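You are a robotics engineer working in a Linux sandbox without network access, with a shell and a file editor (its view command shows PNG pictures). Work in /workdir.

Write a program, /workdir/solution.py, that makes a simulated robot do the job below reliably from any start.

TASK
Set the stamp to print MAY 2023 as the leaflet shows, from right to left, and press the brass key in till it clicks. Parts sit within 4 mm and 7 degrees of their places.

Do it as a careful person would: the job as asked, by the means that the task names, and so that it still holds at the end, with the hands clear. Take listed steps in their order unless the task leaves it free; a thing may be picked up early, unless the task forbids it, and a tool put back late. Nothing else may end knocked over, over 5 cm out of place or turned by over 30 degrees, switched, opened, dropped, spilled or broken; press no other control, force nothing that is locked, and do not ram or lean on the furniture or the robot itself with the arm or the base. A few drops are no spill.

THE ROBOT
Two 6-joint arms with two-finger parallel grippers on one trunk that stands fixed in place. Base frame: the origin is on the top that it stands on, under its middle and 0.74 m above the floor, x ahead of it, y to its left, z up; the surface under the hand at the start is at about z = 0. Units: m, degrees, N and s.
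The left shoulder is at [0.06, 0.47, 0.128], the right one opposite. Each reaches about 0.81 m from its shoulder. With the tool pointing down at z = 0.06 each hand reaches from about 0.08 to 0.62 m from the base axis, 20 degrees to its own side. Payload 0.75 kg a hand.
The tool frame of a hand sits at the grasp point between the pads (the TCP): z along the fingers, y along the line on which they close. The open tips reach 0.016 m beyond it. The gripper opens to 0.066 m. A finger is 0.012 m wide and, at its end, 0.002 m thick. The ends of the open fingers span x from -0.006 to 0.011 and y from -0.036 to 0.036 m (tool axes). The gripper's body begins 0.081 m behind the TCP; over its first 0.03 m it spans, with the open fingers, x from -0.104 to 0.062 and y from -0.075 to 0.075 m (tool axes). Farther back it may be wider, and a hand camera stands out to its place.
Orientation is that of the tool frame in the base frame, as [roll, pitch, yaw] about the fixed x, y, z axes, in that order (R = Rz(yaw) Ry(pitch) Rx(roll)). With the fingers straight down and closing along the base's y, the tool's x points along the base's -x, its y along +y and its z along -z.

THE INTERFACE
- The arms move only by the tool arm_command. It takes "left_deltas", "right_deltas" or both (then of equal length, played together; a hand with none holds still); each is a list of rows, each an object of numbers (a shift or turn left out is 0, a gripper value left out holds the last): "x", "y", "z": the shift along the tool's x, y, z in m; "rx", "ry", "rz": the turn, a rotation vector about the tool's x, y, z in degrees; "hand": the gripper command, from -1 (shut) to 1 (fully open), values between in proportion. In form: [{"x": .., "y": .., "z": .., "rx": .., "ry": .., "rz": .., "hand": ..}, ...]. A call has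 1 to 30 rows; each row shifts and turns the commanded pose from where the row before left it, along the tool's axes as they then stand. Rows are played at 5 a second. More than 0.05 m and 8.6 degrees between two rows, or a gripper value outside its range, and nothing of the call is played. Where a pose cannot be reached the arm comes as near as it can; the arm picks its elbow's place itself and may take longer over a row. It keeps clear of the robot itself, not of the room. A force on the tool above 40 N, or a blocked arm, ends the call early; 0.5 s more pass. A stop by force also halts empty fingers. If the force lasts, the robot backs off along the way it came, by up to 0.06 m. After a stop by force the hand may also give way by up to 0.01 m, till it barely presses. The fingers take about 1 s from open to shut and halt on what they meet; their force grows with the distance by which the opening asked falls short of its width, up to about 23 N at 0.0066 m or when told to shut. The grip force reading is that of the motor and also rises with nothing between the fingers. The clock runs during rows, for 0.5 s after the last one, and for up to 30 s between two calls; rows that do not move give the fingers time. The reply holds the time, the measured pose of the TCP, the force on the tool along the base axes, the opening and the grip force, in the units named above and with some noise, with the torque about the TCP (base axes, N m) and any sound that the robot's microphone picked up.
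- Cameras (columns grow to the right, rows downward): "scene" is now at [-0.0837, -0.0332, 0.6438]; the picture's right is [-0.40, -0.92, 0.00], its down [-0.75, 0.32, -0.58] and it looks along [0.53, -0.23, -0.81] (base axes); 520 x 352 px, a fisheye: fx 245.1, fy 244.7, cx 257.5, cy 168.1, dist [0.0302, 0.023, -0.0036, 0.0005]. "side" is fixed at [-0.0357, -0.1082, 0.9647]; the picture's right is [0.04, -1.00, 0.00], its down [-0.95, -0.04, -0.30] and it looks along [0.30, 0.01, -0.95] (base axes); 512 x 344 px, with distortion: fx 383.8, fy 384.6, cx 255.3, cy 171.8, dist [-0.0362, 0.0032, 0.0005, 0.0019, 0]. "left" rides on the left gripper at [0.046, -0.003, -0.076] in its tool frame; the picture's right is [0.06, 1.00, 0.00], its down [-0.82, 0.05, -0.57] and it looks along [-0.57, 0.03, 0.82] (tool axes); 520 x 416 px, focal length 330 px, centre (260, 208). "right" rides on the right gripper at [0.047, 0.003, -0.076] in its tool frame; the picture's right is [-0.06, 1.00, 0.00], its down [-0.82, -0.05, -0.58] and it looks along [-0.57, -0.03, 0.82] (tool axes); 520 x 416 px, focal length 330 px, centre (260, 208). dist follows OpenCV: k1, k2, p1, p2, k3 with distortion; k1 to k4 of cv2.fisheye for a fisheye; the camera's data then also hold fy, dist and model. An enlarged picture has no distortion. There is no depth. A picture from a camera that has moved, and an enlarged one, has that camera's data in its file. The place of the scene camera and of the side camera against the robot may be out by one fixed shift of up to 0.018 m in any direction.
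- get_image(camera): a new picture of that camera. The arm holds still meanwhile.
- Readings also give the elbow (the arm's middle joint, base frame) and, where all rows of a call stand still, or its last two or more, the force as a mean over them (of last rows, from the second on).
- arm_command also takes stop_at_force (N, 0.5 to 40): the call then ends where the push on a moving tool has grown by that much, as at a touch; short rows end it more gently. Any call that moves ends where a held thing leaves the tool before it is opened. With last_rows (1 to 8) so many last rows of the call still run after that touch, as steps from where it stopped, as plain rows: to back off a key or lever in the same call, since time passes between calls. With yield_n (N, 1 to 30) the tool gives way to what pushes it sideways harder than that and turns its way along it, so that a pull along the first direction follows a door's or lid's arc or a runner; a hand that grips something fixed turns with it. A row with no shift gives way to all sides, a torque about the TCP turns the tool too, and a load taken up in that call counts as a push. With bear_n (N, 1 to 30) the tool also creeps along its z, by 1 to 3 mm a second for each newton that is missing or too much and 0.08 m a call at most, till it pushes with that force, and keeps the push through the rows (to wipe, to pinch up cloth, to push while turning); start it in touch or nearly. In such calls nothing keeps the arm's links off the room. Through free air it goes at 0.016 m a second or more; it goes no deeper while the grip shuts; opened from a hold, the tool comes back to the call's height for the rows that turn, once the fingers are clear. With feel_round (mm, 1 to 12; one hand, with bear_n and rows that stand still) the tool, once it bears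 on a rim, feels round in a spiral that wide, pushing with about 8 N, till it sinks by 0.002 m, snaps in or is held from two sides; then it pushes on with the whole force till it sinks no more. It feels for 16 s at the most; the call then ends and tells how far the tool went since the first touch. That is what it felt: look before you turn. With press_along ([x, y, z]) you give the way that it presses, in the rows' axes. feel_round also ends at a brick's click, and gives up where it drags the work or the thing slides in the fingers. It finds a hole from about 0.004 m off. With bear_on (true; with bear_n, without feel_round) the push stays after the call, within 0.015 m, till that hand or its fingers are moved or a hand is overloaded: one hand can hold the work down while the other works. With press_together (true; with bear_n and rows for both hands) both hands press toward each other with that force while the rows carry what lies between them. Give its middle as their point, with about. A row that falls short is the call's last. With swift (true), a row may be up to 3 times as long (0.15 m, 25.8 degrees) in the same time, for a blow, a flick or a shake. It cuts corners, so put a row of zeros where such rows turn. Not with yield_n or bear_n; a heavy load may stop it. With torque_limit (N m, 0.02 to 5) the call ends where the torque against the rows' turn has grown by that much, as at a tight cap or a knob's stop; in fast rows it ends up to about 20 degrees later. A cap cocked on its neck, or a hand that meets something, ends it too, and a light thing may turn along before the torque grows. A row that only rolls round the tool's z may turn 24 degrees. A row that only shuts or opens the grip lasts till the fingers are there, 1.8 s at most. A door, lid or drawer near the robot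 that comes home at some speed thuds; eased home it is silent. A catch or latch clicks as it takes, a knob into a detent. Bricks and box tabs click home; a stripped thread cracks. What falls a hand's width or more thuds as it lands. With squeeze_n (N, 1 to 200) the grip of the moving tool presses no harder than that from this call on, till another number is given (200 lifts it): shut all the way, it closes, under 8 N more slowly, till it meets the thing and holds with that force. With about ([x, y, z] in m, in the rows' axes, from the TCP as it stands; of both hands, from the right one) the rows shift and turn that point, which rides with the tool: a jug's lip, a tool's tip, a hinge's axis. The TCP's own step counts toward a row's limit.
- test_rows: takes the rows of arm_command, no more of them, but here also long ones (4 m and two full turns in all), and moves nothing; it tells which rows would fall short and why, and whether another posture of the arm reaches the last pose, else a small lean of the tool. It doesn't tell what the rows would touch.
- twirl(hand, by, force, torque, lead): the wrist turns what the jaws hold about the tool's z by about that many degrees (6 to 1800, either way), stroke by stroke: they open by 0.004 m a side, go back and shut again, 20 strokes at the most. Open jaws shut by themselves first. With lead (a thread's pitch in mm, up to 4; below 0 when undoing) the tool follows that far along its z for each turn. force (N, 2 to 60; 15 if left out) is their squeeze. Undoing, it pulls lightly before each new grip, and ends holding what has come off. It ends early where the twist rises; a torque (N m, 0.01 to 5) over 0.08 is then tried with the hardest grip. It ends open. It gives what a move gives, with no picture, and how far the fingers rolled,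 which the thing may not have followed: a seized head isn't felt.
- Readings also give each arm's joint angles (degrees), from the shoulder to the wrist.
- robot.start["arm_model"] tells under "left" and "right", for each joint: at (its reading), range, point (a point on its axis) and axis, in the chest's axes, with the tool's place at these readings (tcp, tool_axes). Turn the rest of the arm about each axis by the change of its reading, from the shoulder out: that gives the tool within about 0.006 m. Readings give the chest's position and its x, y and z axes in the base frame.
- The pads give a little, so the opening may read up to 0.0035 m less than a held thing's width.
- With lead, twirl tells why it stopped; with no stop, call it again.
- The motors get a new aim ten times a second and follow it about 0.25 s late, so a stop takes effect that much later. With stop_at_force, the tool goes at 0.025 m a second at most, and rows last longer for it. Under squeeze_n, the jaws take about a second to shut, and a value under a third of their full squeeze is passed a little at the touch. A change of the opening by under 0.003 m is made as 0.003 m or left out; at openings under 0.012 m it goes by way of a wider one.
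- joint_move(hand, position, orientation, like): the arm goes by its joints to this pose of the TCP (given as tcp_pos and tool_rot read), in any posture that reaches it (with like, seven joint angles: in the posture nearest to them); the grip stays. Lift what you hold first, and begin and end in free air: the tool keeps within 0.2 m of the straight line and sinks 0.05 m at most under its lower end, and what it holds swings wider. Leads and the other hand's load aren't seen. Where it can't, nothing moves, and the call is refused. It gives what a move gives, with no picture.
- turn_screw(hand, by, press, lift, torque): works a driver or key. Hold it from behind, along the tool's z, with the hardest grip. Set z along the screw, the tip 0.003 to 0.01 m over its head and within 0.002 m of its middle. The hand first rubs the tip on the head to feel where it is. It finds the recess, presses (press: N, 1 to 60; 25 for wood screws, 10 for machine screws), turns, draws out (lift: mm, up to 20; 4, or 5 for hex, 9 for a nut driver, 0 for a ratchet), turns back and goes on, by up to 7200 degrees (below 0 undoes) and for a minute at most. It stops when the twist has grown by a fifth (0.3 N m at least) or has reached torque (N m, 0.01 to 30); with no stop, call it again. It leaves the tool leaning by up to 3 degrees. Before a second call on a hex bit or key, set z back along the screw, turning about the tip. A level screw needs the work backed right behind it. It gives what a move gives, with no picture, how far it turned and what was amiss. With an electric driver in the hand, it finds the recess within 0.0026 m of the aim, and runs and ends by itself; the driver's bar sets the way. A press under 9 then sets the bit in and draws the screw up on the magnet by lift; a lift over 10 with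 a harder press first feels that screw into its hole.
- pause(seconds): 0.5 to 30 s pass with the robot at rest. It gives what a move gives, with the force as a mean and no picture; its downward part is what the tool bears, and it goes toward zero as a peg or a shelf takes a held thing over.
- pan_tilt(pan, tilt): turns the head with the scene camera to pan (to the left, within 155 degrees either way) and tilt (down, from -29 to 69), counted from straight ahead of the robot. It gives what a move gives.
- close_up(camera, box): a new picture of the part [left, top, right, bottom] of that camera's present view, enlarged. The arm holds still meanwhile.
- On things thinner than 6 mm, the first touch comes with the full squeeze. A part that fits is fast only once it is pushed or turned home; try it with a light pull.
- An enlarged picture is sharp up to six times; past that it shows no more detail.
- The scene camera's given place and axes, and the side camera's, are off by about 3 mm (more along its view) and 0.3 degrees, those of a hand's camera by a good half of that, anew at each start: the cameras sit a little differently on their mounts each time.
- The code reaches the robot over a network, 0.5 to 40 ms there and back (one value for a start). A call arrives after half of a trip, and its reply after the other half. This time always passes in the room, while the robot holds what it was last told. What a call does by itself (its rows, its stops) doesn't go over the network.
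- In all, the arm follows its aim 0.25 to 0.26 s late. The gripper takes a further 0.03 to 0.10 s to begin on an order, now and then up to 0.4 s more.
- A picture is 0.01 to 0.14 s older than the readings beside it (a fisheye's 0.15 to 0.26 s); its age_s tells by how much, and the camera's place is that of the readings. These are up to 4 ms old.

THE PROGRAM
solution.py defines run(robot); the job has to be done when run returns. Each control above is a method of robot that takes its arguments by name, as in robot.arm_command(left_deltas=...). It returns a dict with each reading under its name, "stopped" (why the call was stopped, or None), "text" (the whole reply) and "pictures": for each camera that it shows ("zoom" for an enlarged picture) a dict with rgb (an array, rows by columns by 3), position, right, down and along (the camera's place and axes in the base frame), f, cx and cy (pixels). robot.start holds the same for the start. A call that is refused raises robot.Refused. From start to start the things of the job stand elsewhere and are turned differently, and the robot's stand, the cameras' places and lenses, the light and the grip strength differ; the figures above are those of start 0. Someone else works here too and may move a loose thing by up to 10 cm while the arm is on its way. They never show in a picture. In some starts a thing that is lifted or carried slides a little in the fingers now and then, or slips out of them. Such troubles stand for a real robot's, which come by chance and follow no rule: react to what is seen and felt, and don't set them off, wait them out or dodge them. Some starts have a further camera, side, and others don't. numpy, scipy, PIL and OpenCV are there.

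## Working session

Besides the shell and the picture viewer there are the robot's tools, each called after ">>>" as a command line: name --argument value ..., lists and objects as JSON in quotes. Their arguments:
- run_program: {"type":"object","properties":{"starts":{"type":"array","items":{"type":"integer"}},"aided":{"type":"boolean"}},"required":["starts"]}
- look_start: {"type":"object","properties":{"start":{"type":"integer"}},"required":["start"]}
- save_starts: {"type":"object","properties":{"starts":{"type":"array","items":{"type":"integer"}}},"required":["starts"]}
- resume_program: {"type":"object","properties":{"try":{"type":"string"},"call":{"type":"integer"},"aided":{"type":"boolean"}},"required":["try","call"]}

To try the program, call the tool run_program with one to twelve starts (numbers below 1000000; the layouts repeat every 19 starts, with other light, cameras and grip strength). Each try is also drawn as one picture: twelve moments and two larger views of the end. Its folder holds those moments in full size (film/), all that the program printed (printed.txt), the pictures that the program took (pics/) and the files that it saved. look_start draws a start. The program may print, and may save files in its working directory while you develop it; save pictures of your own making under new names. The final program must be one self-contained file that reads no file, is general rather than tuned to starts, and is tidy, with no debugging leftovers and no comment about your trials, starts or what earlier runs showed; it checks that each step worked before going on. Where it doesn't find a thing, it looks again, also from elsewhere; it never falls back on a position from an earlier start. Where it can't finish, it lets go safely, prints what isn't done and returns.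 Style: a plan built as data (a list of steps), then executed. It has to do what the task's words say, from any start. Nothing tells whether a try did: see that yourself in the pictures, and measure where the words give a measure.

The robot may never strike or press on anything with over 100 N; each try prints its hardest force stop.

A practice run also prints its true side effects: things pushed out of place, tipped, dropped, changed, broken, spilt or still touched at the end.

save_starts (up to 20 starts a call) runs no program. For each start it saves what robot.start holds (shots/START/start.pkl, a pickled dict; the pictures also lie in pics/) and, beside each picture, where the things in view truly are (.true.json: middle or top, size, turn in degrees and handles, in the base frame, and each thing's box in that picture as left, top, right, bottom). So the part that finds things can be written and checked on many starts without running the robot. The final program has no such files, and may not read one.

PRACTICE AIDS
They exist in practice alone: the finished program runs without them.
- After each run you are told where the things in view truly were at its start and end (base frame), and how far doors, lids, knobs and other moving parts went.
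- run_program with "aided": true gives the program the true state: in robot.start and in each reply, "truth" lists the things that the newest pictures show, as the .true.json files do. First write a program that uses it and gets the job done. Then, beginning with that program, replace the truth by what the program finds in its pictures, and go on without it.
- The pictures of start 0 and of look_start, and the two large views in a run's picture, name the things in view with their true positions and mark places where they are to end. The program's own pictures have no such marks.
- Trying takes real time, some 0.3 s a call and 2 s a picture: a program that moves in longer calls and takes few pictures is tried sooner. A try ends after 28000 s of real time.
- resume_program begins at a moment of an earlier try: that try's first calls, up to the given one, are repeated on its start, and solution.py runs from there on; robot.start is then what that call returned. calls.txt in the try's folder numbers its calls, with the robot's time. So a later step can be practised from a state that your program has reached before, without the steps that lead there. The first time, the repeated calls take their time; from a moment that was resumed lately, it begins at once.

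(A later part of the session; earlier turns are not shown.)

View /workdir/pics/a.png

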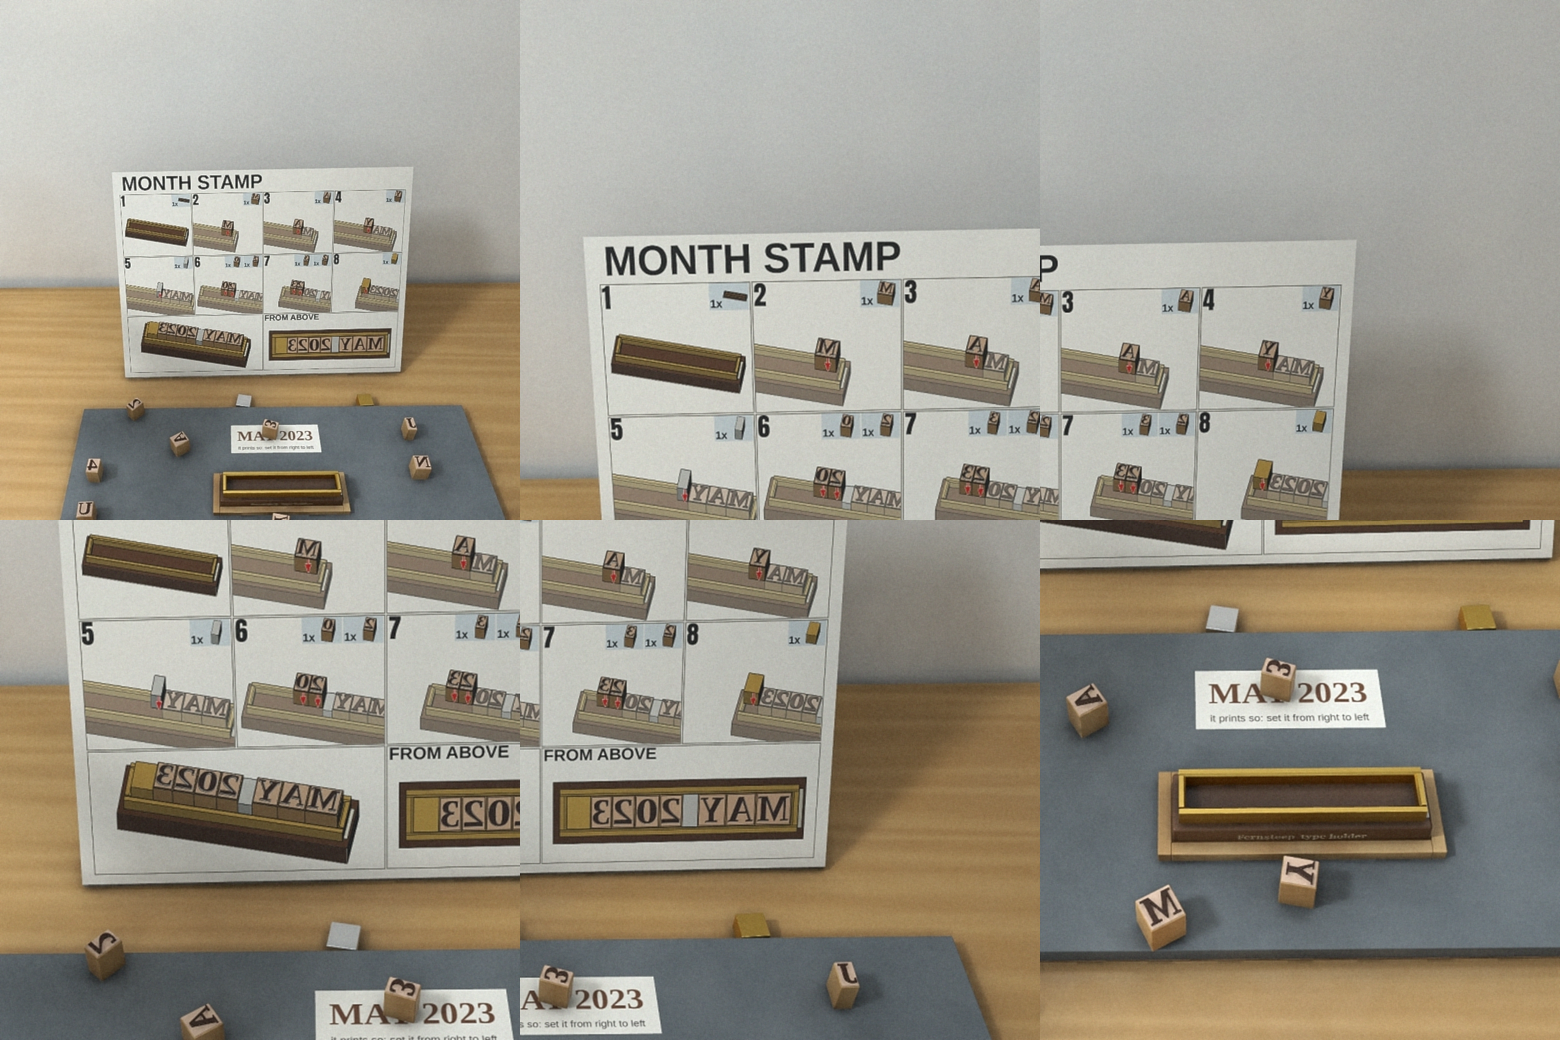

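View /workdir/runs/002_start0/film.png

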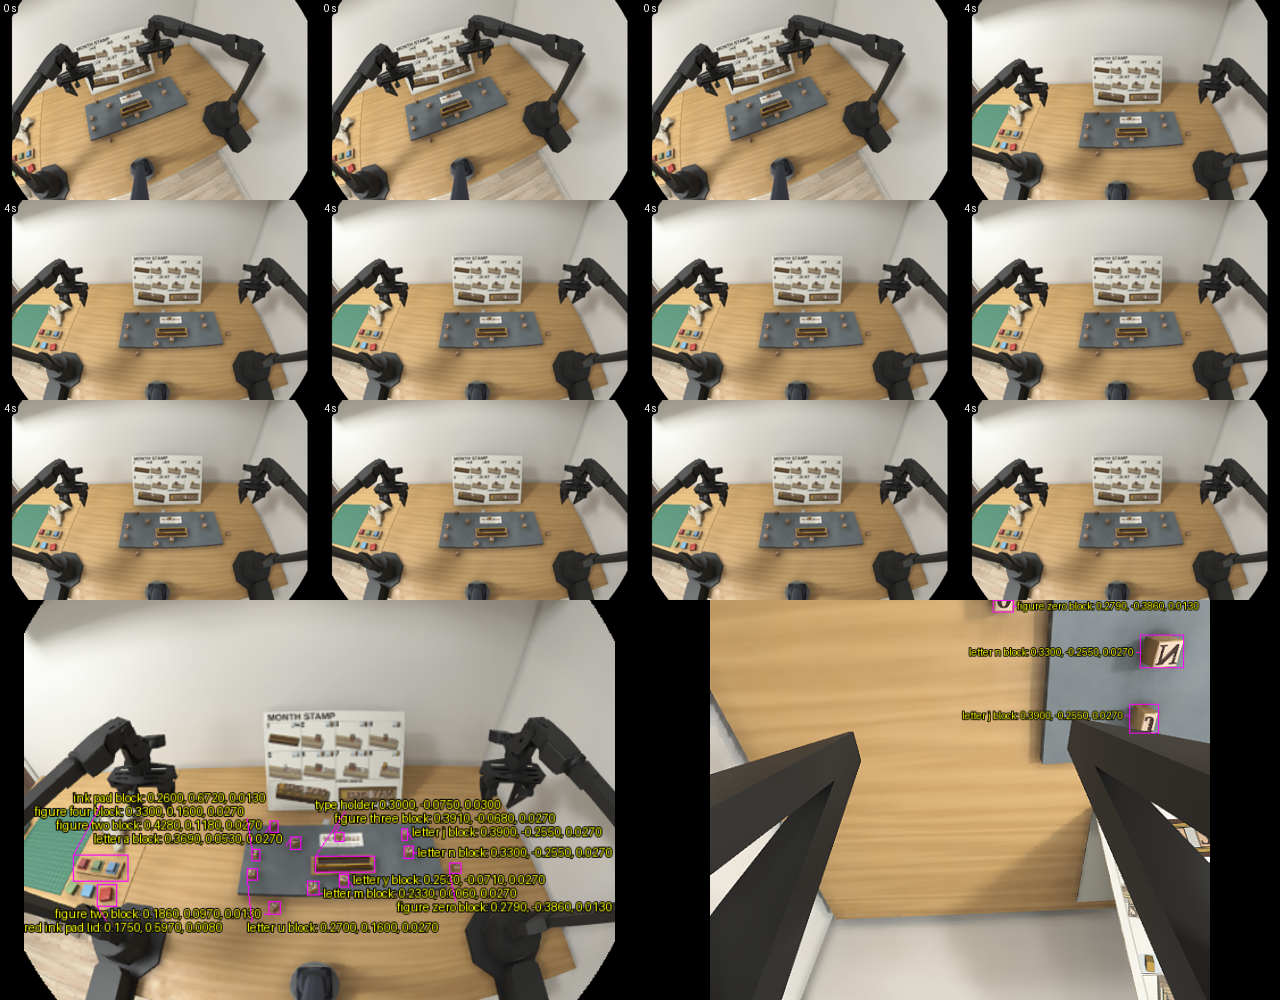

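```bash
cd /workdir; cat > solution.py <<'E'
import numpy as np
from scipy.spatial.transform import Rotation as Rot
def brief(r,h='right'):
    print(r['t'],r[h+'_tcp_pos'],r[h+'_tool_rot'],r[h+'_contact_force'],r[h+'_joint angles'],r['stopped'])
def zoom_at(robot,cam,pic,p,half):
    d=np.array(p)-pic['position']
    u=pic['cx']+pic['f']*d@pic['right']/(d@pic['along']);v=pic['cy']+pic['f']*d@pic['down']/(d@pic['along'])
    u=np.clip(u,half,520-half);v=np.clip(v,half,416-half)
    r=robot.close_up(camera=cam,box=[int(u-half),int(v-half),int(u+half),int(v+half)])
    print(r['text'],{k:(v if k!='rgb' else v.shape) for k,v in r['pictures']['zoom'].items()})
def run(robot):
    r=robot.pan_tilt(pan=0,tilt=55)
    r=robot.joint_move(hand='left',position=[0.3,0.35,0.25],orientation=[180,0,180])
    for p,o,tgt in (([0.3,-0.075,0.12],[180,0,180],[0.3,-0.075,0.04]),
                ([0.3,-0.13,0.085],[180,0,-90],[0.3,-0.14,0.04]),
                ([0.3,-0.02,0.085],[180,0,90],[0.3,-0.02,0.04]),
                ([0.3,-0.13,0.085],[180,0,90],[0.3,-0.14,0.04]),
                ([0.44,-0.21,0.07],[180,0,180],[0.451,-0.21,0.007]),
                ([0.44,-0.21,0.07],[180,0,-90],[0.451,-0.21,0.007]),
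                ([0.279,-0.386,0.07],[180,0,180],[0.279,-0.386,0.02]),
                ([0.279,-0.386,0.07],[180,0,90],[0.279,-0.386,0.02]),
                ):
        try:
            r=robot.joint_move(hand='right',position=[p[0],p[1],0.16],orientation=o)
            r=robot.joint_move(hand='right',position=p,orientation=o)
        except robot.Refused as e:
            print('refused',e); continue
        brief(r)
        r=robot.get_image(camera='right')
        zoom_at(robot,'right',r['pictures']['right'],tgt,70)
        r=robot.joint_move(hand='right',position=[p[0],p[1],0.16],orientation=o)
    r=robot.joint_move(hand='right',position=[0.3,-0.2,0.12],orientation=[180,0,-90])
    r=robot.get_image(camera='scene')
    r=robot.close_up(camera='scene',box=[250,90,400,210])
    r=robot.arm_command(right_deltas=[{'x':0.001}])
    print(r['text'],r.keys(),r['pictures'].keys())
E
cat > mont.py <<'E'
import sys,cv2,glob,numpy as np,os
def mont(files,out,cols=4,size=None,label=True):
    ims=[cv2.imread(f) if isinstance(f,str) else f for f in files]
    if size: ims=[cv2.resize(i,(size,int(i.shape[0]*size/i.shape[1])),interpolation=cv2.INTER_AREA) for i in ims]
    H=max(i.shape[0] for i in ims);W=max(i.shape[1] for i in ims)
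    rows=(len(ims)+cols-1)//cols
    M=np.zeros((rows*H,cols*W,3),np.uint8)
    for k,(i,f) in enumerate(zip(ims,files)):
        i=i.copy()
        if label and isinstance(f,str): cv2.putText(i,os.path.basename(f)[:-4],(3,16),0,0.55,(0,0,255),2)
        M[k//cols*H:k//cols*H+i.shape[0],k%cols*W:k%cols*W+i.shape[1]]=i
    cv2.imwrite(out,M)
if __name__=='__main__':
    cols=int(sys.argv[1]);size=int(sys.argv[2])
    mont(sys.argv[3:],'/workdir/pics/a.png',cols,size or None)
E
```

```text
(no output)
```

>>> run_program --starts '[0]' --aided true

```text
start 0: the program ran to its end; ended at 37 s after 46 calls; force stops 0; side effects: none; picture: runs/003_start0/film.png
truly, at the start (base frame, m): letter m block middle [0.233, 0.006, 0.027], turned -63.0 degrees; letter a block middle [0.369, 0.053, 0.027], turned 33.0 degrees; letter y block middle [0.253, -0.071, 0.027], turned 169.0 degrees; blank spacer middle [0.456, -0.035, 0.005], turned -33.0 degrees; figure two block middle [0.428, 0.118, 0.027], turned -134.0 degrees; figure zero block middle [0.279, -0.386, 0.013], turned -94.0 degrees; figure two block middle [0.186, 0.097, 0.013], turned 53.0 degrees; figure three block middle [0.391, -0.068, 0.027], turned 161.0 degrees; locking key middle [0.451, -0.21, 0.007], turned -179.0 degrees; figure four block middle [0.33, 0.16, 0.027], turned -92.0 degrees; letter n block middle [0.33, -0.255, 0.027], turned -91.0 degrees; letter j block middle [0.39, -0.255, 0.027], turned -89.0 degrees; letter u block middle [0.27, 0.16, 0.027], turned -88.0 degrees; type holder middle [0.3, -0.075, 0.03], turned -90.0 degrees; typesetting slate middle [0.33, -0.075, 0.011], turned -90.0 degrees; stamp leaflet middle [0.605, -0.064, 0.133], turned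 -89.0 degrees
truly, at the end (base frame, m): letter m block middle [0.233, 0.006, 0.027], turned -63.0 degrees; letter a block middle [0.369, 0.053, 0.027], turned 33.0 degrees; letter y block middle [0.253, -0.071, 0.027], turned 169.0 degrees; blank spacer middle [0.456, -0.035, 0.005], turned -33.0 degrees; figure two block middle [0.428, 0.118, 0.027], turned -134.0 degrees; figure zero block middle [0.279, -0.386, 0.013], turned -94.0 degrees; figure two block middle [0.186, 0.097, 0.013], turned 53.0 degrees; figure three block middle [0.391, -0.068, 0.027], turned 161.0 degrees; locking key middle [0.451, -0.21, 0.007], turned -179.0 degrees; letter n block middle [0.33, -0.255, 0.027], turned -91.0 degrees; letter j block middle [0.39, -0.255, 0.027], turned -89.0 degrees; type holder middle [0.3, -0.075, 0.03], turned -90.0 degrees; typesetting slate middle [0.33, -0.075, 0.011], turned -90.0 degrees; figure four block middle [0.33, 0.16, 0.027], turned -92.0 degrees; letter u block middle [0.27, 0.16, 0.027], turned -88.0 degrees; stamp leaflet middle [0.605, -0.064, 0.133], turned -89.0 degrees
4393, -0.2098, 0.0695] [179.6, -0.2, -90.0] [0.7, 0.6, 2.8] [34.4, 25.0, 0.0, 85.6, 0.1, 69.9, -55.6] None
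2.97 times; it has an f, cx and cy of its own {'position': array([ 0.437 , -0.2559,  0.1458]), 'right': array([-0.9981,  0.0605,  0.0068]), 'down': array([0.0535, 0.8186, 0.5719]), 'along': array([ 0.029 ,  0.5712, -0.8203]), 'f': 981.0, 'cx': 346.2, 'cy': 496.2, 'age_s': 0.035, 'rgb': (416, 520, 3)}
28.8 [0.2783, -0.3857, 0.0714] [180.0, -0.1, -179.8] [0.6, 0.2, 3.9] [21.1, -14.6, 0.0, 137.3, 0.0, 57.4, 20.8] None
2.97 times; it has an f, cx and cy of its own {'position': array([ 0.2319, -0.3828,  0.1475]), 'right': array([ 0.0555,  0.9984, -0.0014]), 'down': array([ 0.8176, -0.0447,  0.5741]), 'along': array([ 0.5732, -0.033 , -0.8188]), 'f': 981.0, 'cx': 265.9, 'cy': 469.5, 'age_s': 0.046, 'rgb': (416, 520, 3)}
32.9 [0.2789, -0.3857, 0.0718] [-179.8, 0.0, 90.1] [0.1, 0.3, 3.9] [21.0, -14.5, 0.0, 137.1, 0.1, 57.5, 110.7] None
2.97 times; it has an f, cx and cy of its own {'position': array([ 0.2816, -0.3392,  0.148 ]), 'right': array([ 0.9983, -0.0578, -0.0036]), 'down': array([-0.0453, -0.8161,  0.5762]), 'along': array([-0.0362, -0.575 , -0.8174]), 'f': 981.0, 'cx': 257.0, 'cy': 472.5, 'age_s': 0.031, 'rgb': (416, 520, 3)}
t: 37.5
left_tcp_pos: [0.3006, 0.3493, 0.2439]
left_tool_rot: [179.4, -1.1, 179.9]
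left_contact_force: [2.2, -0.8, 0.6]
left_moment: [0.01, 0.05, -0.04]
left_opening: 0.066
left_grasp_force: 0.1
left_joint angles: [26.7, -16.1, 0.0, 104.1, -0.1, 93.3, 26.5]
left_elbow: [0.0369, 0.4819, 0.433]
right_tcp_pos: [0.2977, -0.2041, 0.1161]
right_tool_rot: [179.1, -0.7, -90.3]
right_contact_force: [-4.5, -4.9, -0.1]
right_moment: [-0.24, 0.15, -0.04]
right_opening: 0.066
right_grasp_force: 0.2
right_joint angles: [48.1, 4.0, 0.0, 107.0, 0.2, 70.2, -41.7]
right_elbow: [0.114, -0.41, 0.4229]
right joints allow a turn about the tool's z of: [210.0, -130.0]
chest position: [-0.0, -0.0001, 0.1281]
chest axes: [[1.0, 0.0, 0.0], [0.0, 1.0, 0.0], [0.0, 0.0, 1.0]]
head pan, tilt: [0.0, 55.0] dict_keys(['stopped', 'text', 't', 'left_tcp_pos', 'left_tool_rot', 'left_contact_force', 'left_moment', 'left_opening', 'left_grasp_force', 'left_joint angles', 'left_elbow', 'right_tcp_pos', 'right_tool_rot', 'right_contact_force', 'right_moment', 'right_opening', 'right_grasp_force', 'right_joint angles', 'right_elbow', "right joints allow a turn about the tool's z of", 'chest position', 'chest axes', 'head pan, tilt', 'truth', 'pictures']) dict_keys([])
```

```bash
cd /workdir; python3 mont.py 4 0 $(ls runs/003_start0/pics/*.png | grep -v 000_ | head -16); grep -E '^[0-9]+\.[0-9] ' runs/003_start0/printed.txt | grep -v times
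```

```text
4.8 [0.3005, -0.0759, 0.1196] [-179.8, -0.2, 180.0] [1.1, 0.5, 4.4] [58.6, 22.4, 0.0, 79.8, 0.1, 78.1, 58.6] None
8.5 [0.2992, -0.1298, 0.0852] [179.7, -0.4, -90.2] [0.5, 2.1, 3.8] [54.9, 16.1, 0.0, 96.5, 0.0, 67.9, -35.0] None
13.6 [0.2996, -0.0208, 0.0837] [-179.6, 0.6, 90.1] [1.3, 2.7, 3.7] [61.9, 34.1, 0.0, 67.4, 0.0, 79.2, 151.7] None
16.9 [0.2986, -0.1299, 0.0852] [-179.7, 0.3, 89.9] [0.4, 1.3, 3.5] [54.9, 16.0, 0.0, 96.6, 0.1, 67.8, 144.9] None
21.0 [0.4391, -0.2096, 0.0698] [-179.8, -0.3, 179.8] [1.3, 0.8, 3.3] [34.5, 24.9, 0.0, 85.7, 0.0, 69.8, 34.7] None
24.9 [0.4393, -0.2098, 0.0695] [179.6, -0.2, -90.0] [0.7, 0.6, 2.8] [34.4, 25.0, 0.0, 85.6, 0.1, 69.9, -55.6] None
28.8 [0.2783, -0.3857, 0.0714] [180.0, -0.1, -179.8] [0.6, 0.2, 3.9] [21.1, -14.6, 0.0, 137.3, 0.0, 57.4, 20.8] None
32.9 [0.2789, -0.3857, 0.0718] [-179.8, 0.0, 90.1] [0.1, 0.3, 3.9] [21.0, -14.5, 0.0, 137.1, 0.1, 57.5, 110.7] None
```

View /workdir/pics/a.png

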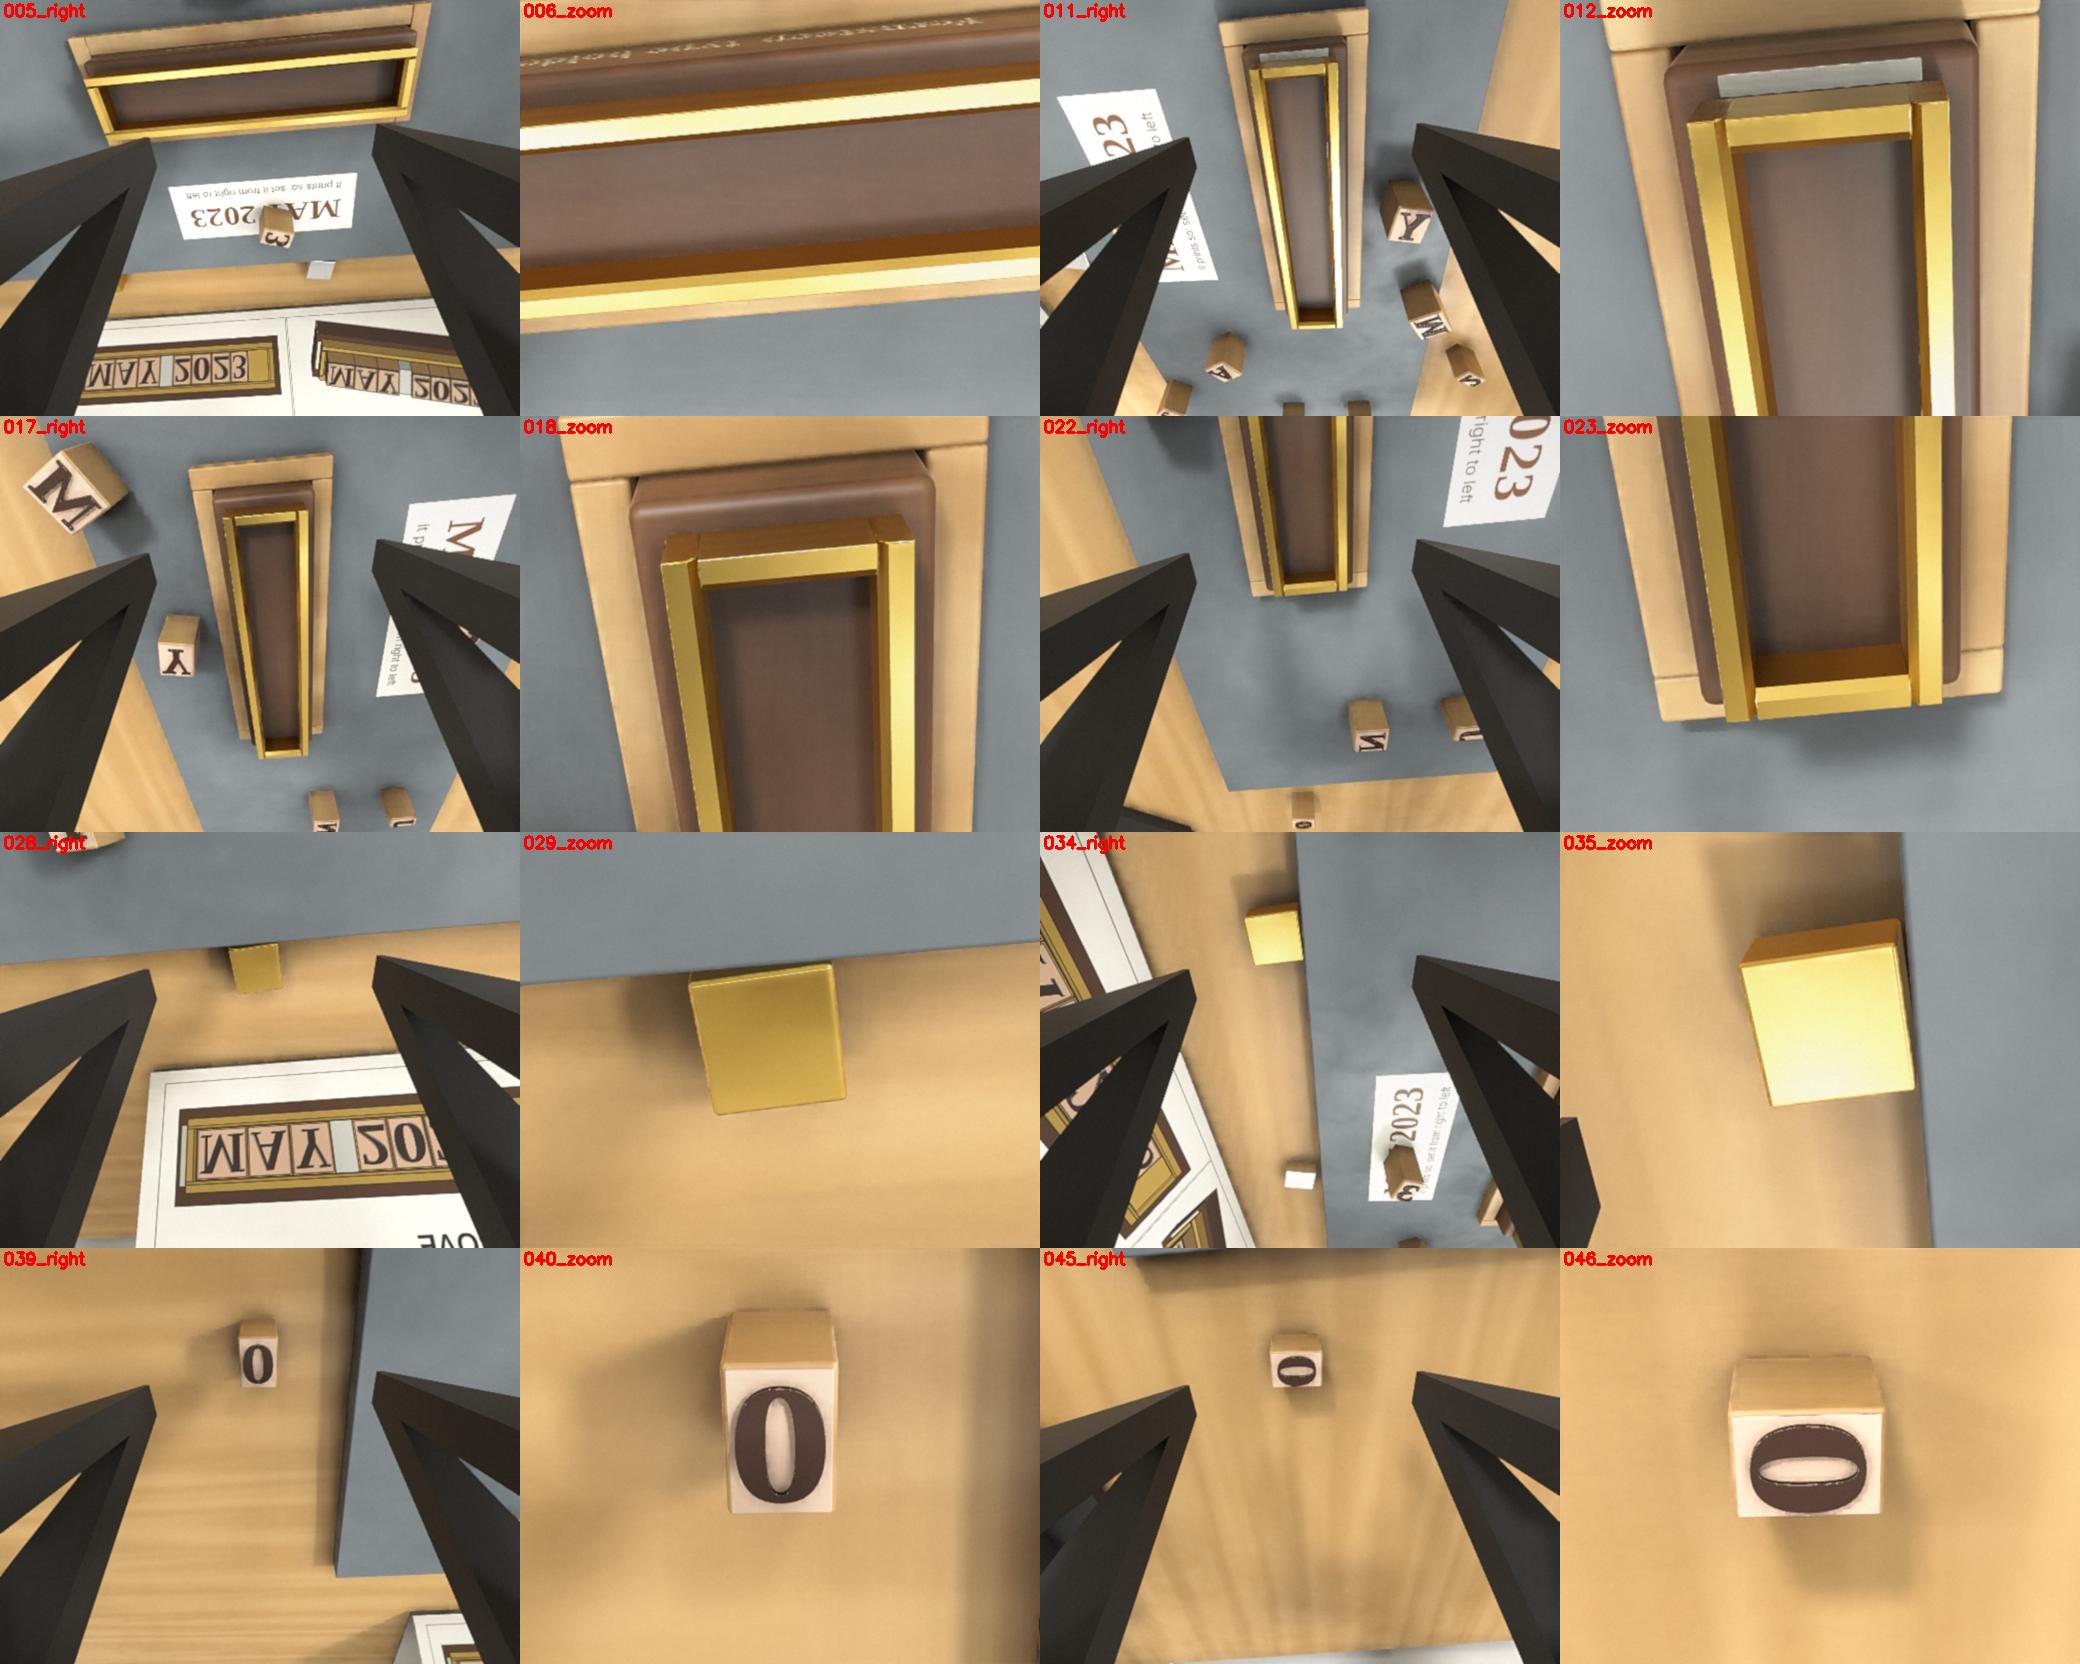

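```bash
cd /workdir; cat > solution.py <<'E'
import numpy as np, cv2
from scipy.spatial.transform import Rotation as Rot
def brief(r,h='right',tag=''):
    print(tag,r['t'],r[h+'_tcp_pos'],r[h+'_tool_rot'],r[h+'_contact_force'],r[h+'_opening'],r['stopped'])
def zoom_at(robot,pic,p,half):
    d=np.array(p)-pic['position']
    x=np.array([d@pic['right'],d@pic['down'],d@pic['along']])
    th=np.arctan2(np.hypot(*x[:2]),x[2]);k=pic['dist'];td=th*(1+k[0]*th**2+k[1]*th**4+k[2]*th**6+k[3]*th**8)
    u,v=np.array([pic['cx'],pic['cy']])+pic['f']*td*x[:2]/np.hypot(*x[:2])
    r=robot.close_up(camera='scene',box=[int(u-half),int(v-half),int(u+half),int(v+half)])
def run(robot):
    r=robot.joint_move(hand='left',position=[0.3,0.35,0.25],orientation=[180,0,180])
    r=robot.pan_tilt(pan=-15,tilt=45)
    sc=robot.get_image(camera='scene')['pictures']['scene']
    # tool tilted so that the scene camera sees it square on
    for o in ([180,0,-90],[180,0,180]):
        R=Rot.from_euler('y',-40,degrees=True)*Rot.from_euler('xyz',o,degrees=True)
        r=robot.joint_move(hand='right',position=[0.33,-0.1,0.25],orientation=list(R.as_euler('xyz',degrees=True)))
        brief(r)
        zoom_at(robot,sc,[0.28,-0.1,0.31],70)
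        zoom_at(robot,sc,[0.33,-0.1,0.25],25)
    r=robot.joint_move(hand='right',position=[0.3,-0.1,0.12],orientation=[180,0,-90])
    brief(r,tag='jm')
    for h in (0.3,-0.2,-0.4,-1):
        r=robot.arm_command(right_deltas=[{'hand':h}]); brief(r,tag='hand%s'%h)
        r=robot.close_up(camera='right',box=[160,90,360,250])
    r=robot.arm_command(right_deltas=[{'hand':1}]); brief(r)
    for ax in 'xyz':
        for d in (0.001,)*6+(-0.001,)*8+(0.002,):
            r=robot.arm_command(right_deltas=[{ax:d}]); brief(r,tag='%s%+.0f'%(ax,d*1000))
    for k in range(3):
        r=robot.arm_command(right_deltas=[{}]*3); brief(r,tag='still')
    for d in (0.02,-0.02,0.02):
        r=robot.arm_command(right_deltas=[{'z':d}]); brief(r,tag='z%s'%d)
        r=robot.pause(seconds=2); brief(r,tag='pause')
    for p in ([0.3,-0.1,0.12],[0.301,-0.1,0.12],[0.302,-0.1,0.12],[0.302,-0.101,0.12],[0.302,-0.101,0.11]):
        r=robot.joint_move(hand='right',position=p,orientation=[180,0,-90]); brief(r,tag=str(p))
E
```

```text
(no output)
```

>>> run_program --starts '[0]'

```text
start 0: the program ran to its end; ended at 62 s after 78 calls; force stops 0; side effects: none; picture: runs/004_start0/film.png
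truly, at the start (base frame, m): letter m block middle [0.233, 0.006, 0.027], turned -63.0 degrees; letter a block middle [0.369, 0.053, 0.027], turned 33.0 degrees; letter y block middle [0.253, -0.071, 0.027], turned 169.0 degrees; blank spacer middle [0.456, -0.035, 0.005], turned -33.0 degrees; figure two block middle [0.428, 0.118, 0.027], turned -134.0 degrees; figure zero block middle [0.279, -0.386, 0.013], turned -94.0 degrees; figure two block middle [0.186, 0.097, 0.013], turned 53.0 degrees; figure three block middle [0.391, -0.068, 0.027], turned 161.0 degrees; locking key middle [0.451, -0.21, 0.007], turned -179.0 degrees; figure four block middle [0.33, 0.16, 0.027], turned -92.0 degrees; letter n block middle [0.33, -0.255, 0.027], turned -91.0 degrees; letter j block middle [0.39, -0.255, 0.027], turned -89.0 degrees; letter u block middle [0.27, 0.16, 0.027], turned -88.0 degrees; type holder middle [0.3, -0.075, 0.03], turned -90.0 degrees; typesetting slate middle [0.33, -0.075, 0.011], turned -90.0 degrees; stamp leaflet middle [0.605, -0.064, 0.133], turned -89.0 degrees
truly, at the end (base frame, m): letter m block middle [0.233, 0.006, 0.027], turned -63.0 degrees; letter a block middle [0.369, 0.053, 0.027], turned 33.0 degrees; letter y block middle [0.253, -0.071, 0.027], turned 169.0 degrees; blank spacer middle [0.456, -0.035, 0.005], turned -33.0 degrees; figure two block middle [0.428, 0.118, 0.027], turned -134.0 degrees; figure zero block middle [0.279, -0.386, 0.013], turned -94.0 degrees; figure two block middle [0.186, 0.097, 0.013], turned 53.0 degrees; figure three block middle [0.391, -0.068, 0.027], turned 161.0 degrees; locking key middle [0.451, -0.21, 0.007], turned -179.0 degrees; type holder middle [0.3, -0.075, 0.03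], turned -90.0 degrees; typesetting slate middle [0.33, -0.075, 0.011], turned -90.0 degrees; letter n block middle [0.33, -0.255, 0.027], turned -91.0 degrees; letter j block middle [0.39, -0.255, 0.027], turned -89.0 degrees; letter u block middle [0.27, 0.16, 0.027], turned -88.0 degrees; figure four block middle [0.33, 0.16, 0.027], turned -92.0 degrees; stamp leaflet middle [0.605, -0.064, 0.133], turned -89.0 degrees
179.4, -0.8, -90.0] [-1.5, -0.1, 1.2] 0.066 None
z+1 36.4 [0.2994, -0.1022, 0.1136] [179.4, -0.8, -90.0] [0.0, -1.1, 1.8] 0.066 None
z+1 37.1 [0.2996, -0.1018, 0.1135] [179.5, -0.7, -90.0] [0.9, 0.6, 2.1] 0.066 None
z+1 37.8 [0.2999, -0.1012, 0.113] [179.6, -0.6, -89.9] [0.8, 0.5, 2.8] 0.066 None
z+1 38.5 [0.2999, -0.1012, 0.1123] [179.6, -0.5, -89.9] [2.2, 2.1, 2.9] 0.066 None
z+1 39.2 [0.3, -0.101, 0.112] [179.7, -0.4, -89.9] [1.1, 1.4, 4.6] 0.066 None
z-1 40.0 [0.3, -0.1011, 0.1118] [179.6, -0.4, -89.9] [0.5, 0.5, 2.1] 0.066 None
z-1 40.7 [0.3, -0.101, 0.1119] [179.6, -0.5, -89.9] [0.1, -0.3, 2.5] 0.066 None
z-1 41.4 [0.3, -0.101, 0.1118] [179.6, -0.5, -89.9] [-2.1, -2.2, 0.2] 0.066 None
z-1 42.1 [0.2999, -0.1012, 0.1117] [179.6, -0.5, -89.9] [-2.7, -2.0, -0.7] 0.066 None
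z-1 42.8 [0.2994, -0.102, 0.1117] [179.5, -0.7, -89.9] [-3.8, -5.8, -1.3] 0.066 None
z-1 43.5 [0.2992, -0.1023, 0.1118] [179.4, -0.8, -89.9] [-3.2, -4.1, -1.9] 0.066 None
z-1 44.2 [0.2988, -0.1025, 0.1122] [179.3, -1.0, -89.9] [-4.0, -7.1, -3.1] 0.066 None
z-1 44.9 [0.2987, -0.1027, 0.1127] [179.2, -1.1, -89.9] [-4.4, -6.9, -4.1] 0.066 None
z+2 45.6 [0.2987, -0.1027, 0.1128] [179.2, -1.1, -89.9] [-1.2, -0.9, 0.1] 0.066 None
still 46.8 [0.2987, -0.1027, 0.1128] [179.2, -1.1, -89.9] [-0.5, -1.1, 1.4] 0.066 None
still 47.9 [0.2988, -0.1026, 0.1127] [179.2, -1.0, -89.9] [-0.3, -1.2, 0.1] 0.066 None
still 49.0 [0.2988, -0.1025, 0.1127] [179.3, -1.0, -89.9] [-1.5, -1.2, 1.7] 0.066 None
z0.02 49.7 [0.2999, -0.1009, 0.0999] [179.7, -0.3, -89.9] [1.0, 1.8, 4.3] 0.066 None
pause 52.2 [0.2997, -0.101, 0.0984] [179.7, -0.4, -89.9] [1.2, 0.6, 3.7] 0.066 None
z-0.02 52.9 [0.2982, -0.1031, 0.1047] [178.9, -1.5, -89.9] [-1.8, -4.2, -3.6] 0.066 None
pause 55.4 [0.2988, -0.1027, 0.1064] [179.0, -1.5, -89.9] [-2.0, -2.7, -2.7] 0.066 None
z0.02 56.1 [0.2996, -0.1011, 0.0986] [179.6, -0.4, -89.9] [0.0, 1.7, 3.8] 0.066 None
pause 58.6 [0.2994, -0.1015, 0.0974] [179.6, -0.5, -89.9] [1.7, 0.9, 3.1] 0.066 None
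[0.3, -0.1, 0.12] 59.4 [0.2982, -0.1031, 0.1051] [178.9, -1.5, -89.9] [-3.0, -4.1, -3.4] 0.066 None
[0.301, -0.1, 0.12] 60.1 [0.2989, -0.1024, 0.1067] [179.0, -1.4, -89.9] [-3.8, -4.3, -3.4] 0.066 None
[0.302, -0.1, 0.12] 60.8 [0.2994, -0.1026, 0.1069] [179.0, -1.4, -89.9] [-2.9, -4.8, -3.5] 0.066 None
[0.302, -0.101, 0.12] 61.5 [0.2997, -0.1026, 0.1071] [179.0, -1.4, -90.0] [-2.4, -3.8, -3.6] 0.066 None
[0.302, -0.101, 0.11] 62.3 [0.3005, -0.1017, 0.1045] [179.3, -0.9, -90.0] [2.2, 3.8, 3.6] 0.066 None
```

```bash
cd /workdir; python3 mont.py 4 0 $(ls runs/004_start0/pics/*zoom.png | head -8); cat runs/004_start0/printed.txt
```

```text
 4.2 [0.3295, -0.1014, 0.248] [-140.6, 0.1, -90.5] [1.0, 1.4, 4.6] 0.066 None
 6.0 [0.3297, -0.1005, 0.2462] [-179.2, 39.5, -179.4] [-0.1, -1.3, 2.9] 0.066 None
jm 8.2 [0.3002, -0.0993, 0.1189] [-179.8, -0.1, -90.3] [0.7, 0.2, 2.8] 0.066 None
hand0.3 9.3 [0.3, -0.0995, 0.1178] [-180.0, -0.2, -89.9] [0.5, 1.4, 3.3] 0.0429 None
hand-0.2 10.2 [0.2998, -0.0999, 0.1172] [179.9, -0.4, -89.9] [-1.8, -3.4, -0.3] 0.026 None
hand-0.4 11.1 [0.2996, -0.1002, 0.1168] [179.8, -0.4, -89.9] [0.3, 3.0, 3.1] 0.02 None
hand-1 12.1 [0.2992, -0.1004, 0.1168] [179.8, -0.4, -89.9] [-0.4, -1.2, 1.6] 0.0 None
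 13.6 [0.2992, -0.1005, 0.1166] [179.7, -0.5, -89.9] [-2.6, -4.3, 0.0] 0.066 None
x+1 14.3 [0.2994, -0.1007, 0.1164] [179.7, -0.5, -89.9] [-0.6, 0.2, 1.8] 0.066 None
x+1 15.0 [0.2997, -0.1017, 0.1154] [179.6, -0.6, -89.9] [1.6, 3.8, 2.8] 0.066 None
x+1 15.7 [0.2996, -0.1027, 0.1143] [179.5, -0.8, -89.9] [1.7, 4.3, 3.1] 0.066 None
x+1 16.4 [0.2989, -0.1047, 0.1122] [179.3, -1.1, -89.9] [4.1, 6.0, 3.5] 0.066 None
x+1 17.1 [0.2987, -0.1055, 0.111] [179.2, -1.2, -89.9] [4.2, 6.0, 2.6] 0.066 None
x+1 17.9 [0.298, -0.1063, 0.1093] [179.1, -1.4, -89.9] [3.8, 7.2, 2.3] 0.066 None
x-1 18.6 [0.298, -0.1063, 0.1093] [179.1, -1.4, -89.9] [2.0, 3.6, 0.8] 0.066 None
x-1 19.3 [0.298, -0.1063, 0.1093] [179.1, -1.3, -89.9] [-1.1, -2.1, -1.5] 0.066 None
x-1 20.0 [0.2981, -0.1061, 0.1096] [179.1, -1.3, -89.9] [-4.4, -5.9, -3.5] 0.066 None
x-1 20.7 [0.2982, -0.106, 0.1097] [179.2, -1.3, -89.9] [-3.8, -5.7, -1.8] 0.066 None
x-1 21.4 [0.2991, -0.1049, 0.1112] [179.3, -1.1, -89.9] [-4.2, -7.2, -2.2] 0.066 None
x-1 22.1 [0.2997, -0.1037, 0.1128] [179.4, -0.9, -89.9] [-5.6, -7.4, -3.2] 0.066 None
x-1 22.9 [0.2994, -0.1022, 0.1142] [179.5, -0.7, -89.9] [-6.0, -8.9, -1.7] 0.066 None
x-1 23.6 [0.2997, -0.1015, 0.1148] [179.6, -0.6, -89.9] [-5.3, -9.4, -1.9] 0.066 None
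x+2 24.3 [0.2997, -0.1014, 0.1149] [179.6, -0.6, -89.9] [-1.9, -3.8, -0.8] 0.066 None
y+1 25.0 [0.2997, -0.1015, 0.1148] [179.6, -0.6, -89.9] [1.2, 2.0, 2.2] 0.066 None
y+1 25.7 [0.2989, -0.1012, 0.1147] [179.6, -0.7, -89.9] [2.6, 1.9, 1.8] 0.066 None
y+1 26.4 [0.2977, -0.102, 0.1134] [179.4, -0.9, -89.9] [2.6, 4.3, 2.6] 0.066 None
y+1 27.1 [0.2969, -0.1016, 0.113] [179.4, -0.9, -89.9] [3.5, 2.9, 3.4] 0.066 None
y+1 27.8 [0.2959, -0.1018, 0.1126] [179.3, -1.0, -89.9] [4.0, 4.6, 2.6] 0.066 None
y+1 28.6 [0.2954, -0.1019, 0.1118] [179.3, -1.1, -89.9] [2.9, 5.6, 2.3] 0.066 None
y-1 29.3 [0.2953, -0.1019, 0.1117] [179.3, -1.1, -89.9] [2.2, 2.9, 2.0] 0.066 None
y-1 30.0 [0.2953, -0.1019, 0.1117] [179.3, -1.1, -89.9] [-0.1, 1.0, 0.9] 0.066 None
y-1 30.7 [0.2957, -0.1022, 0.1116] [179.3, -1.1, -89.9] [-1.6, -1.0, -0.5] 0.066 None
y-1 31.4 [0.296, -0.1021, 0.1116] [179.3, -1.1, -89.9] [-4.3, -5.0, -2.3] 0.066 None
y-1 32.1 [0.2969, -0.1029, 0.1118] [179.3, -1.1, -90.0] [-3.8, -5.2, -1.3] 0.066 None
y-1 32.8 [0.2972, -0.1025, 0.1123] [179.3, -1.0, -90.0] [-5.8, -7.4, -2.0] 0.066 None
y-1 33.5 [0.2984, -0.1029, 0.1126] [179.3, -1.0, -90.0] [-5.9, -7.7, -2.6] 0.066 None
y-1 34.2 [0.2994, -0.1023, 0.1137] [179.4, -0.8, -90.0] [-5.6, -8.4, -2.3] 0.066 None
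y+2 35.0 [0.2995, -0.1022, 0.1137] [179.4, -0.8, -90.0] [-1.0, -1.2, 1.1] 0.066 None
z+1 35.7 [0.2994, -0.1022, 0.1137] [179.4, -0.8, -90.0] [-1.5, -0.1, 1.2] 0.066 None
z+1 36.4 [0.2994, -0.1022, 0.1136] [179.4, -0.8, -90.0] [0.0, -1.1, 1.8] 0.066 None
z+1 37.1 [0.2996, -0.1018, 0.1135] [179.5, -0.7, -90.0] [0.9, 0.6, 2.1] 0.066 None
z+1 37.8 [0.2999, -0.1012, 0.113] [179.6, -0.6, -89.9] [0.8, 0.5, 2.8] 0.066 None
z+1 38.5 [0.2999, -0.1012, 0.1123] [179.6, -0.5, -89.9] [2.2, 2.1, 2.9] 0.066 None
z+1 39.2 [0.3, -0.101, 0.112] [179.7, -0.4, -89.9] [1.1, 1.4, 4.6] 0.066 None
z-1 40.0 [0.3, -0.1011, 0.1118] [179.6, -0.4, -89.9] [0.5, 0.5, 2.1] 0.066 None
z-1 40.7 [0.3, -0.101, 0.1119] [179.6, -0.5, -89.9] [0.1, -0.3, 2.5] 0.066 None
z-1 41.4 [0.3, -0.101, 0.1118] [179.6, -0.5, -89.9] [-2.1, -2.2, 0.2] 0.066 None
z-1 42.1 [0.2999, -0.1012, 0.1117] [179.6, -0.5, -89.9] [-2.7, -2.0, -0.7] 0.066 None
z-1 42.8 [0.2994, -0.102, 0.1117] [179.5, -0.7, -89.9] [-3.8, -5.8, -1.3] 0.066 None
z-1 43.5 [0.2992, -0.1023, 0.1118] [179.4, -0.8, -89.9] [-3.2, -4.1, -1.9] 0.066 None
z-1 44.2 [0.2988, -0.1025, 0.1122] [179.3, -1.0, -89.9] [-4.0, -7.1, -3.1] 0.066 None
z-1 44.9 [0.2987, -0.1027, 0.1127] [179.2, -1.1, -89.9] [-4.4, -6.9, -4.1] 0.066 None
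z+2 45.6 [0.2987, -0.1027, 0.1128] [179.2, -1.1, -89.9] [-1.2, -0.9, 0.1] 0.066 None
still 46.8 [0.2987, -0.1027, 0.1128] [179.2, -1.1, -89.9] [-0.5, -1.1, 1.4] 0.066 None
still 47.9 [0.2988, -0.1026, 0.1127] [179.2, -1.0, -89.9] [-0.3, -1.2, 0.1] 0.066 None
still 49.0 [0.2988, -0.1025, 0.1127] [179.3, -1.0, -89.9] [-1.5, -1.2, 1.7] 0.066 None
z0.02 49.7 [0.2999, -0.1009, 0.0999] [179.7, -0.3, -89.9] [1.0, 1.8, 4.3] 0.066 None
pause 52.2 [0.2997, -0.101, 0.0984] [179.7, -0.4, -89.9] [1.2, 0.6, 3.7] 0.066 None
z-0.02 52.9 [0.2982, -0.1031, 0.1047] [178.9, -1.5, -89.9] [-1.8, -4.2, -3.6] 0.066 None
pause 55.4 [0.2988, -0.1027, 0.1064] [179.0, -1.5, -89.9] [-2.0, -2.7, -2.7] 0.066 None
z0.02 56.1 [0.2996, -0.1011, 0.0986] [179.6, -0.4, -89.9] [0.0, 1.7, 3.8] 0.066 None
pause 58.6 [0.2994, -0.1015, 0.0974] [179.6, -0.5, -89.9] [1.7, 0.9, 3.1] 0.066 None
[0.3, -0.1, 0.12] 59.4 [0.2982, -0.1031, 0.1051] [178.9, -1.5, -89.9] [-3.0, -4.1, -3.4] 0.066 None
[0.301, -0.1, 0.12] 60.1 [0.2989, -0.1024, 0.1067] [179.0, -1.4, -89.9] [-3.8, -4.3, -3.4] 0.066 None
[0.302, -0.1, 0.12] 60.8 [0.2994, -0.1026, 0.1069] [179.0, -1.4, -89.9] [-2.9, -4.8, -3.5] 0.066 None
[0.302, -0.101, 0.12] 61.5 [0.2997, -0.1026, 0.1071] [179.0, -1.4, -90.0] [-2.4, -3.8, -3.6] 0.066 None
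[0.302, -0.101, 0.11] 62.3 [0.3005, -0.1017, 0.1045] [179.3, -0.9, -90.0] [2.2, 3.8, 3.6] 0.066 None
```

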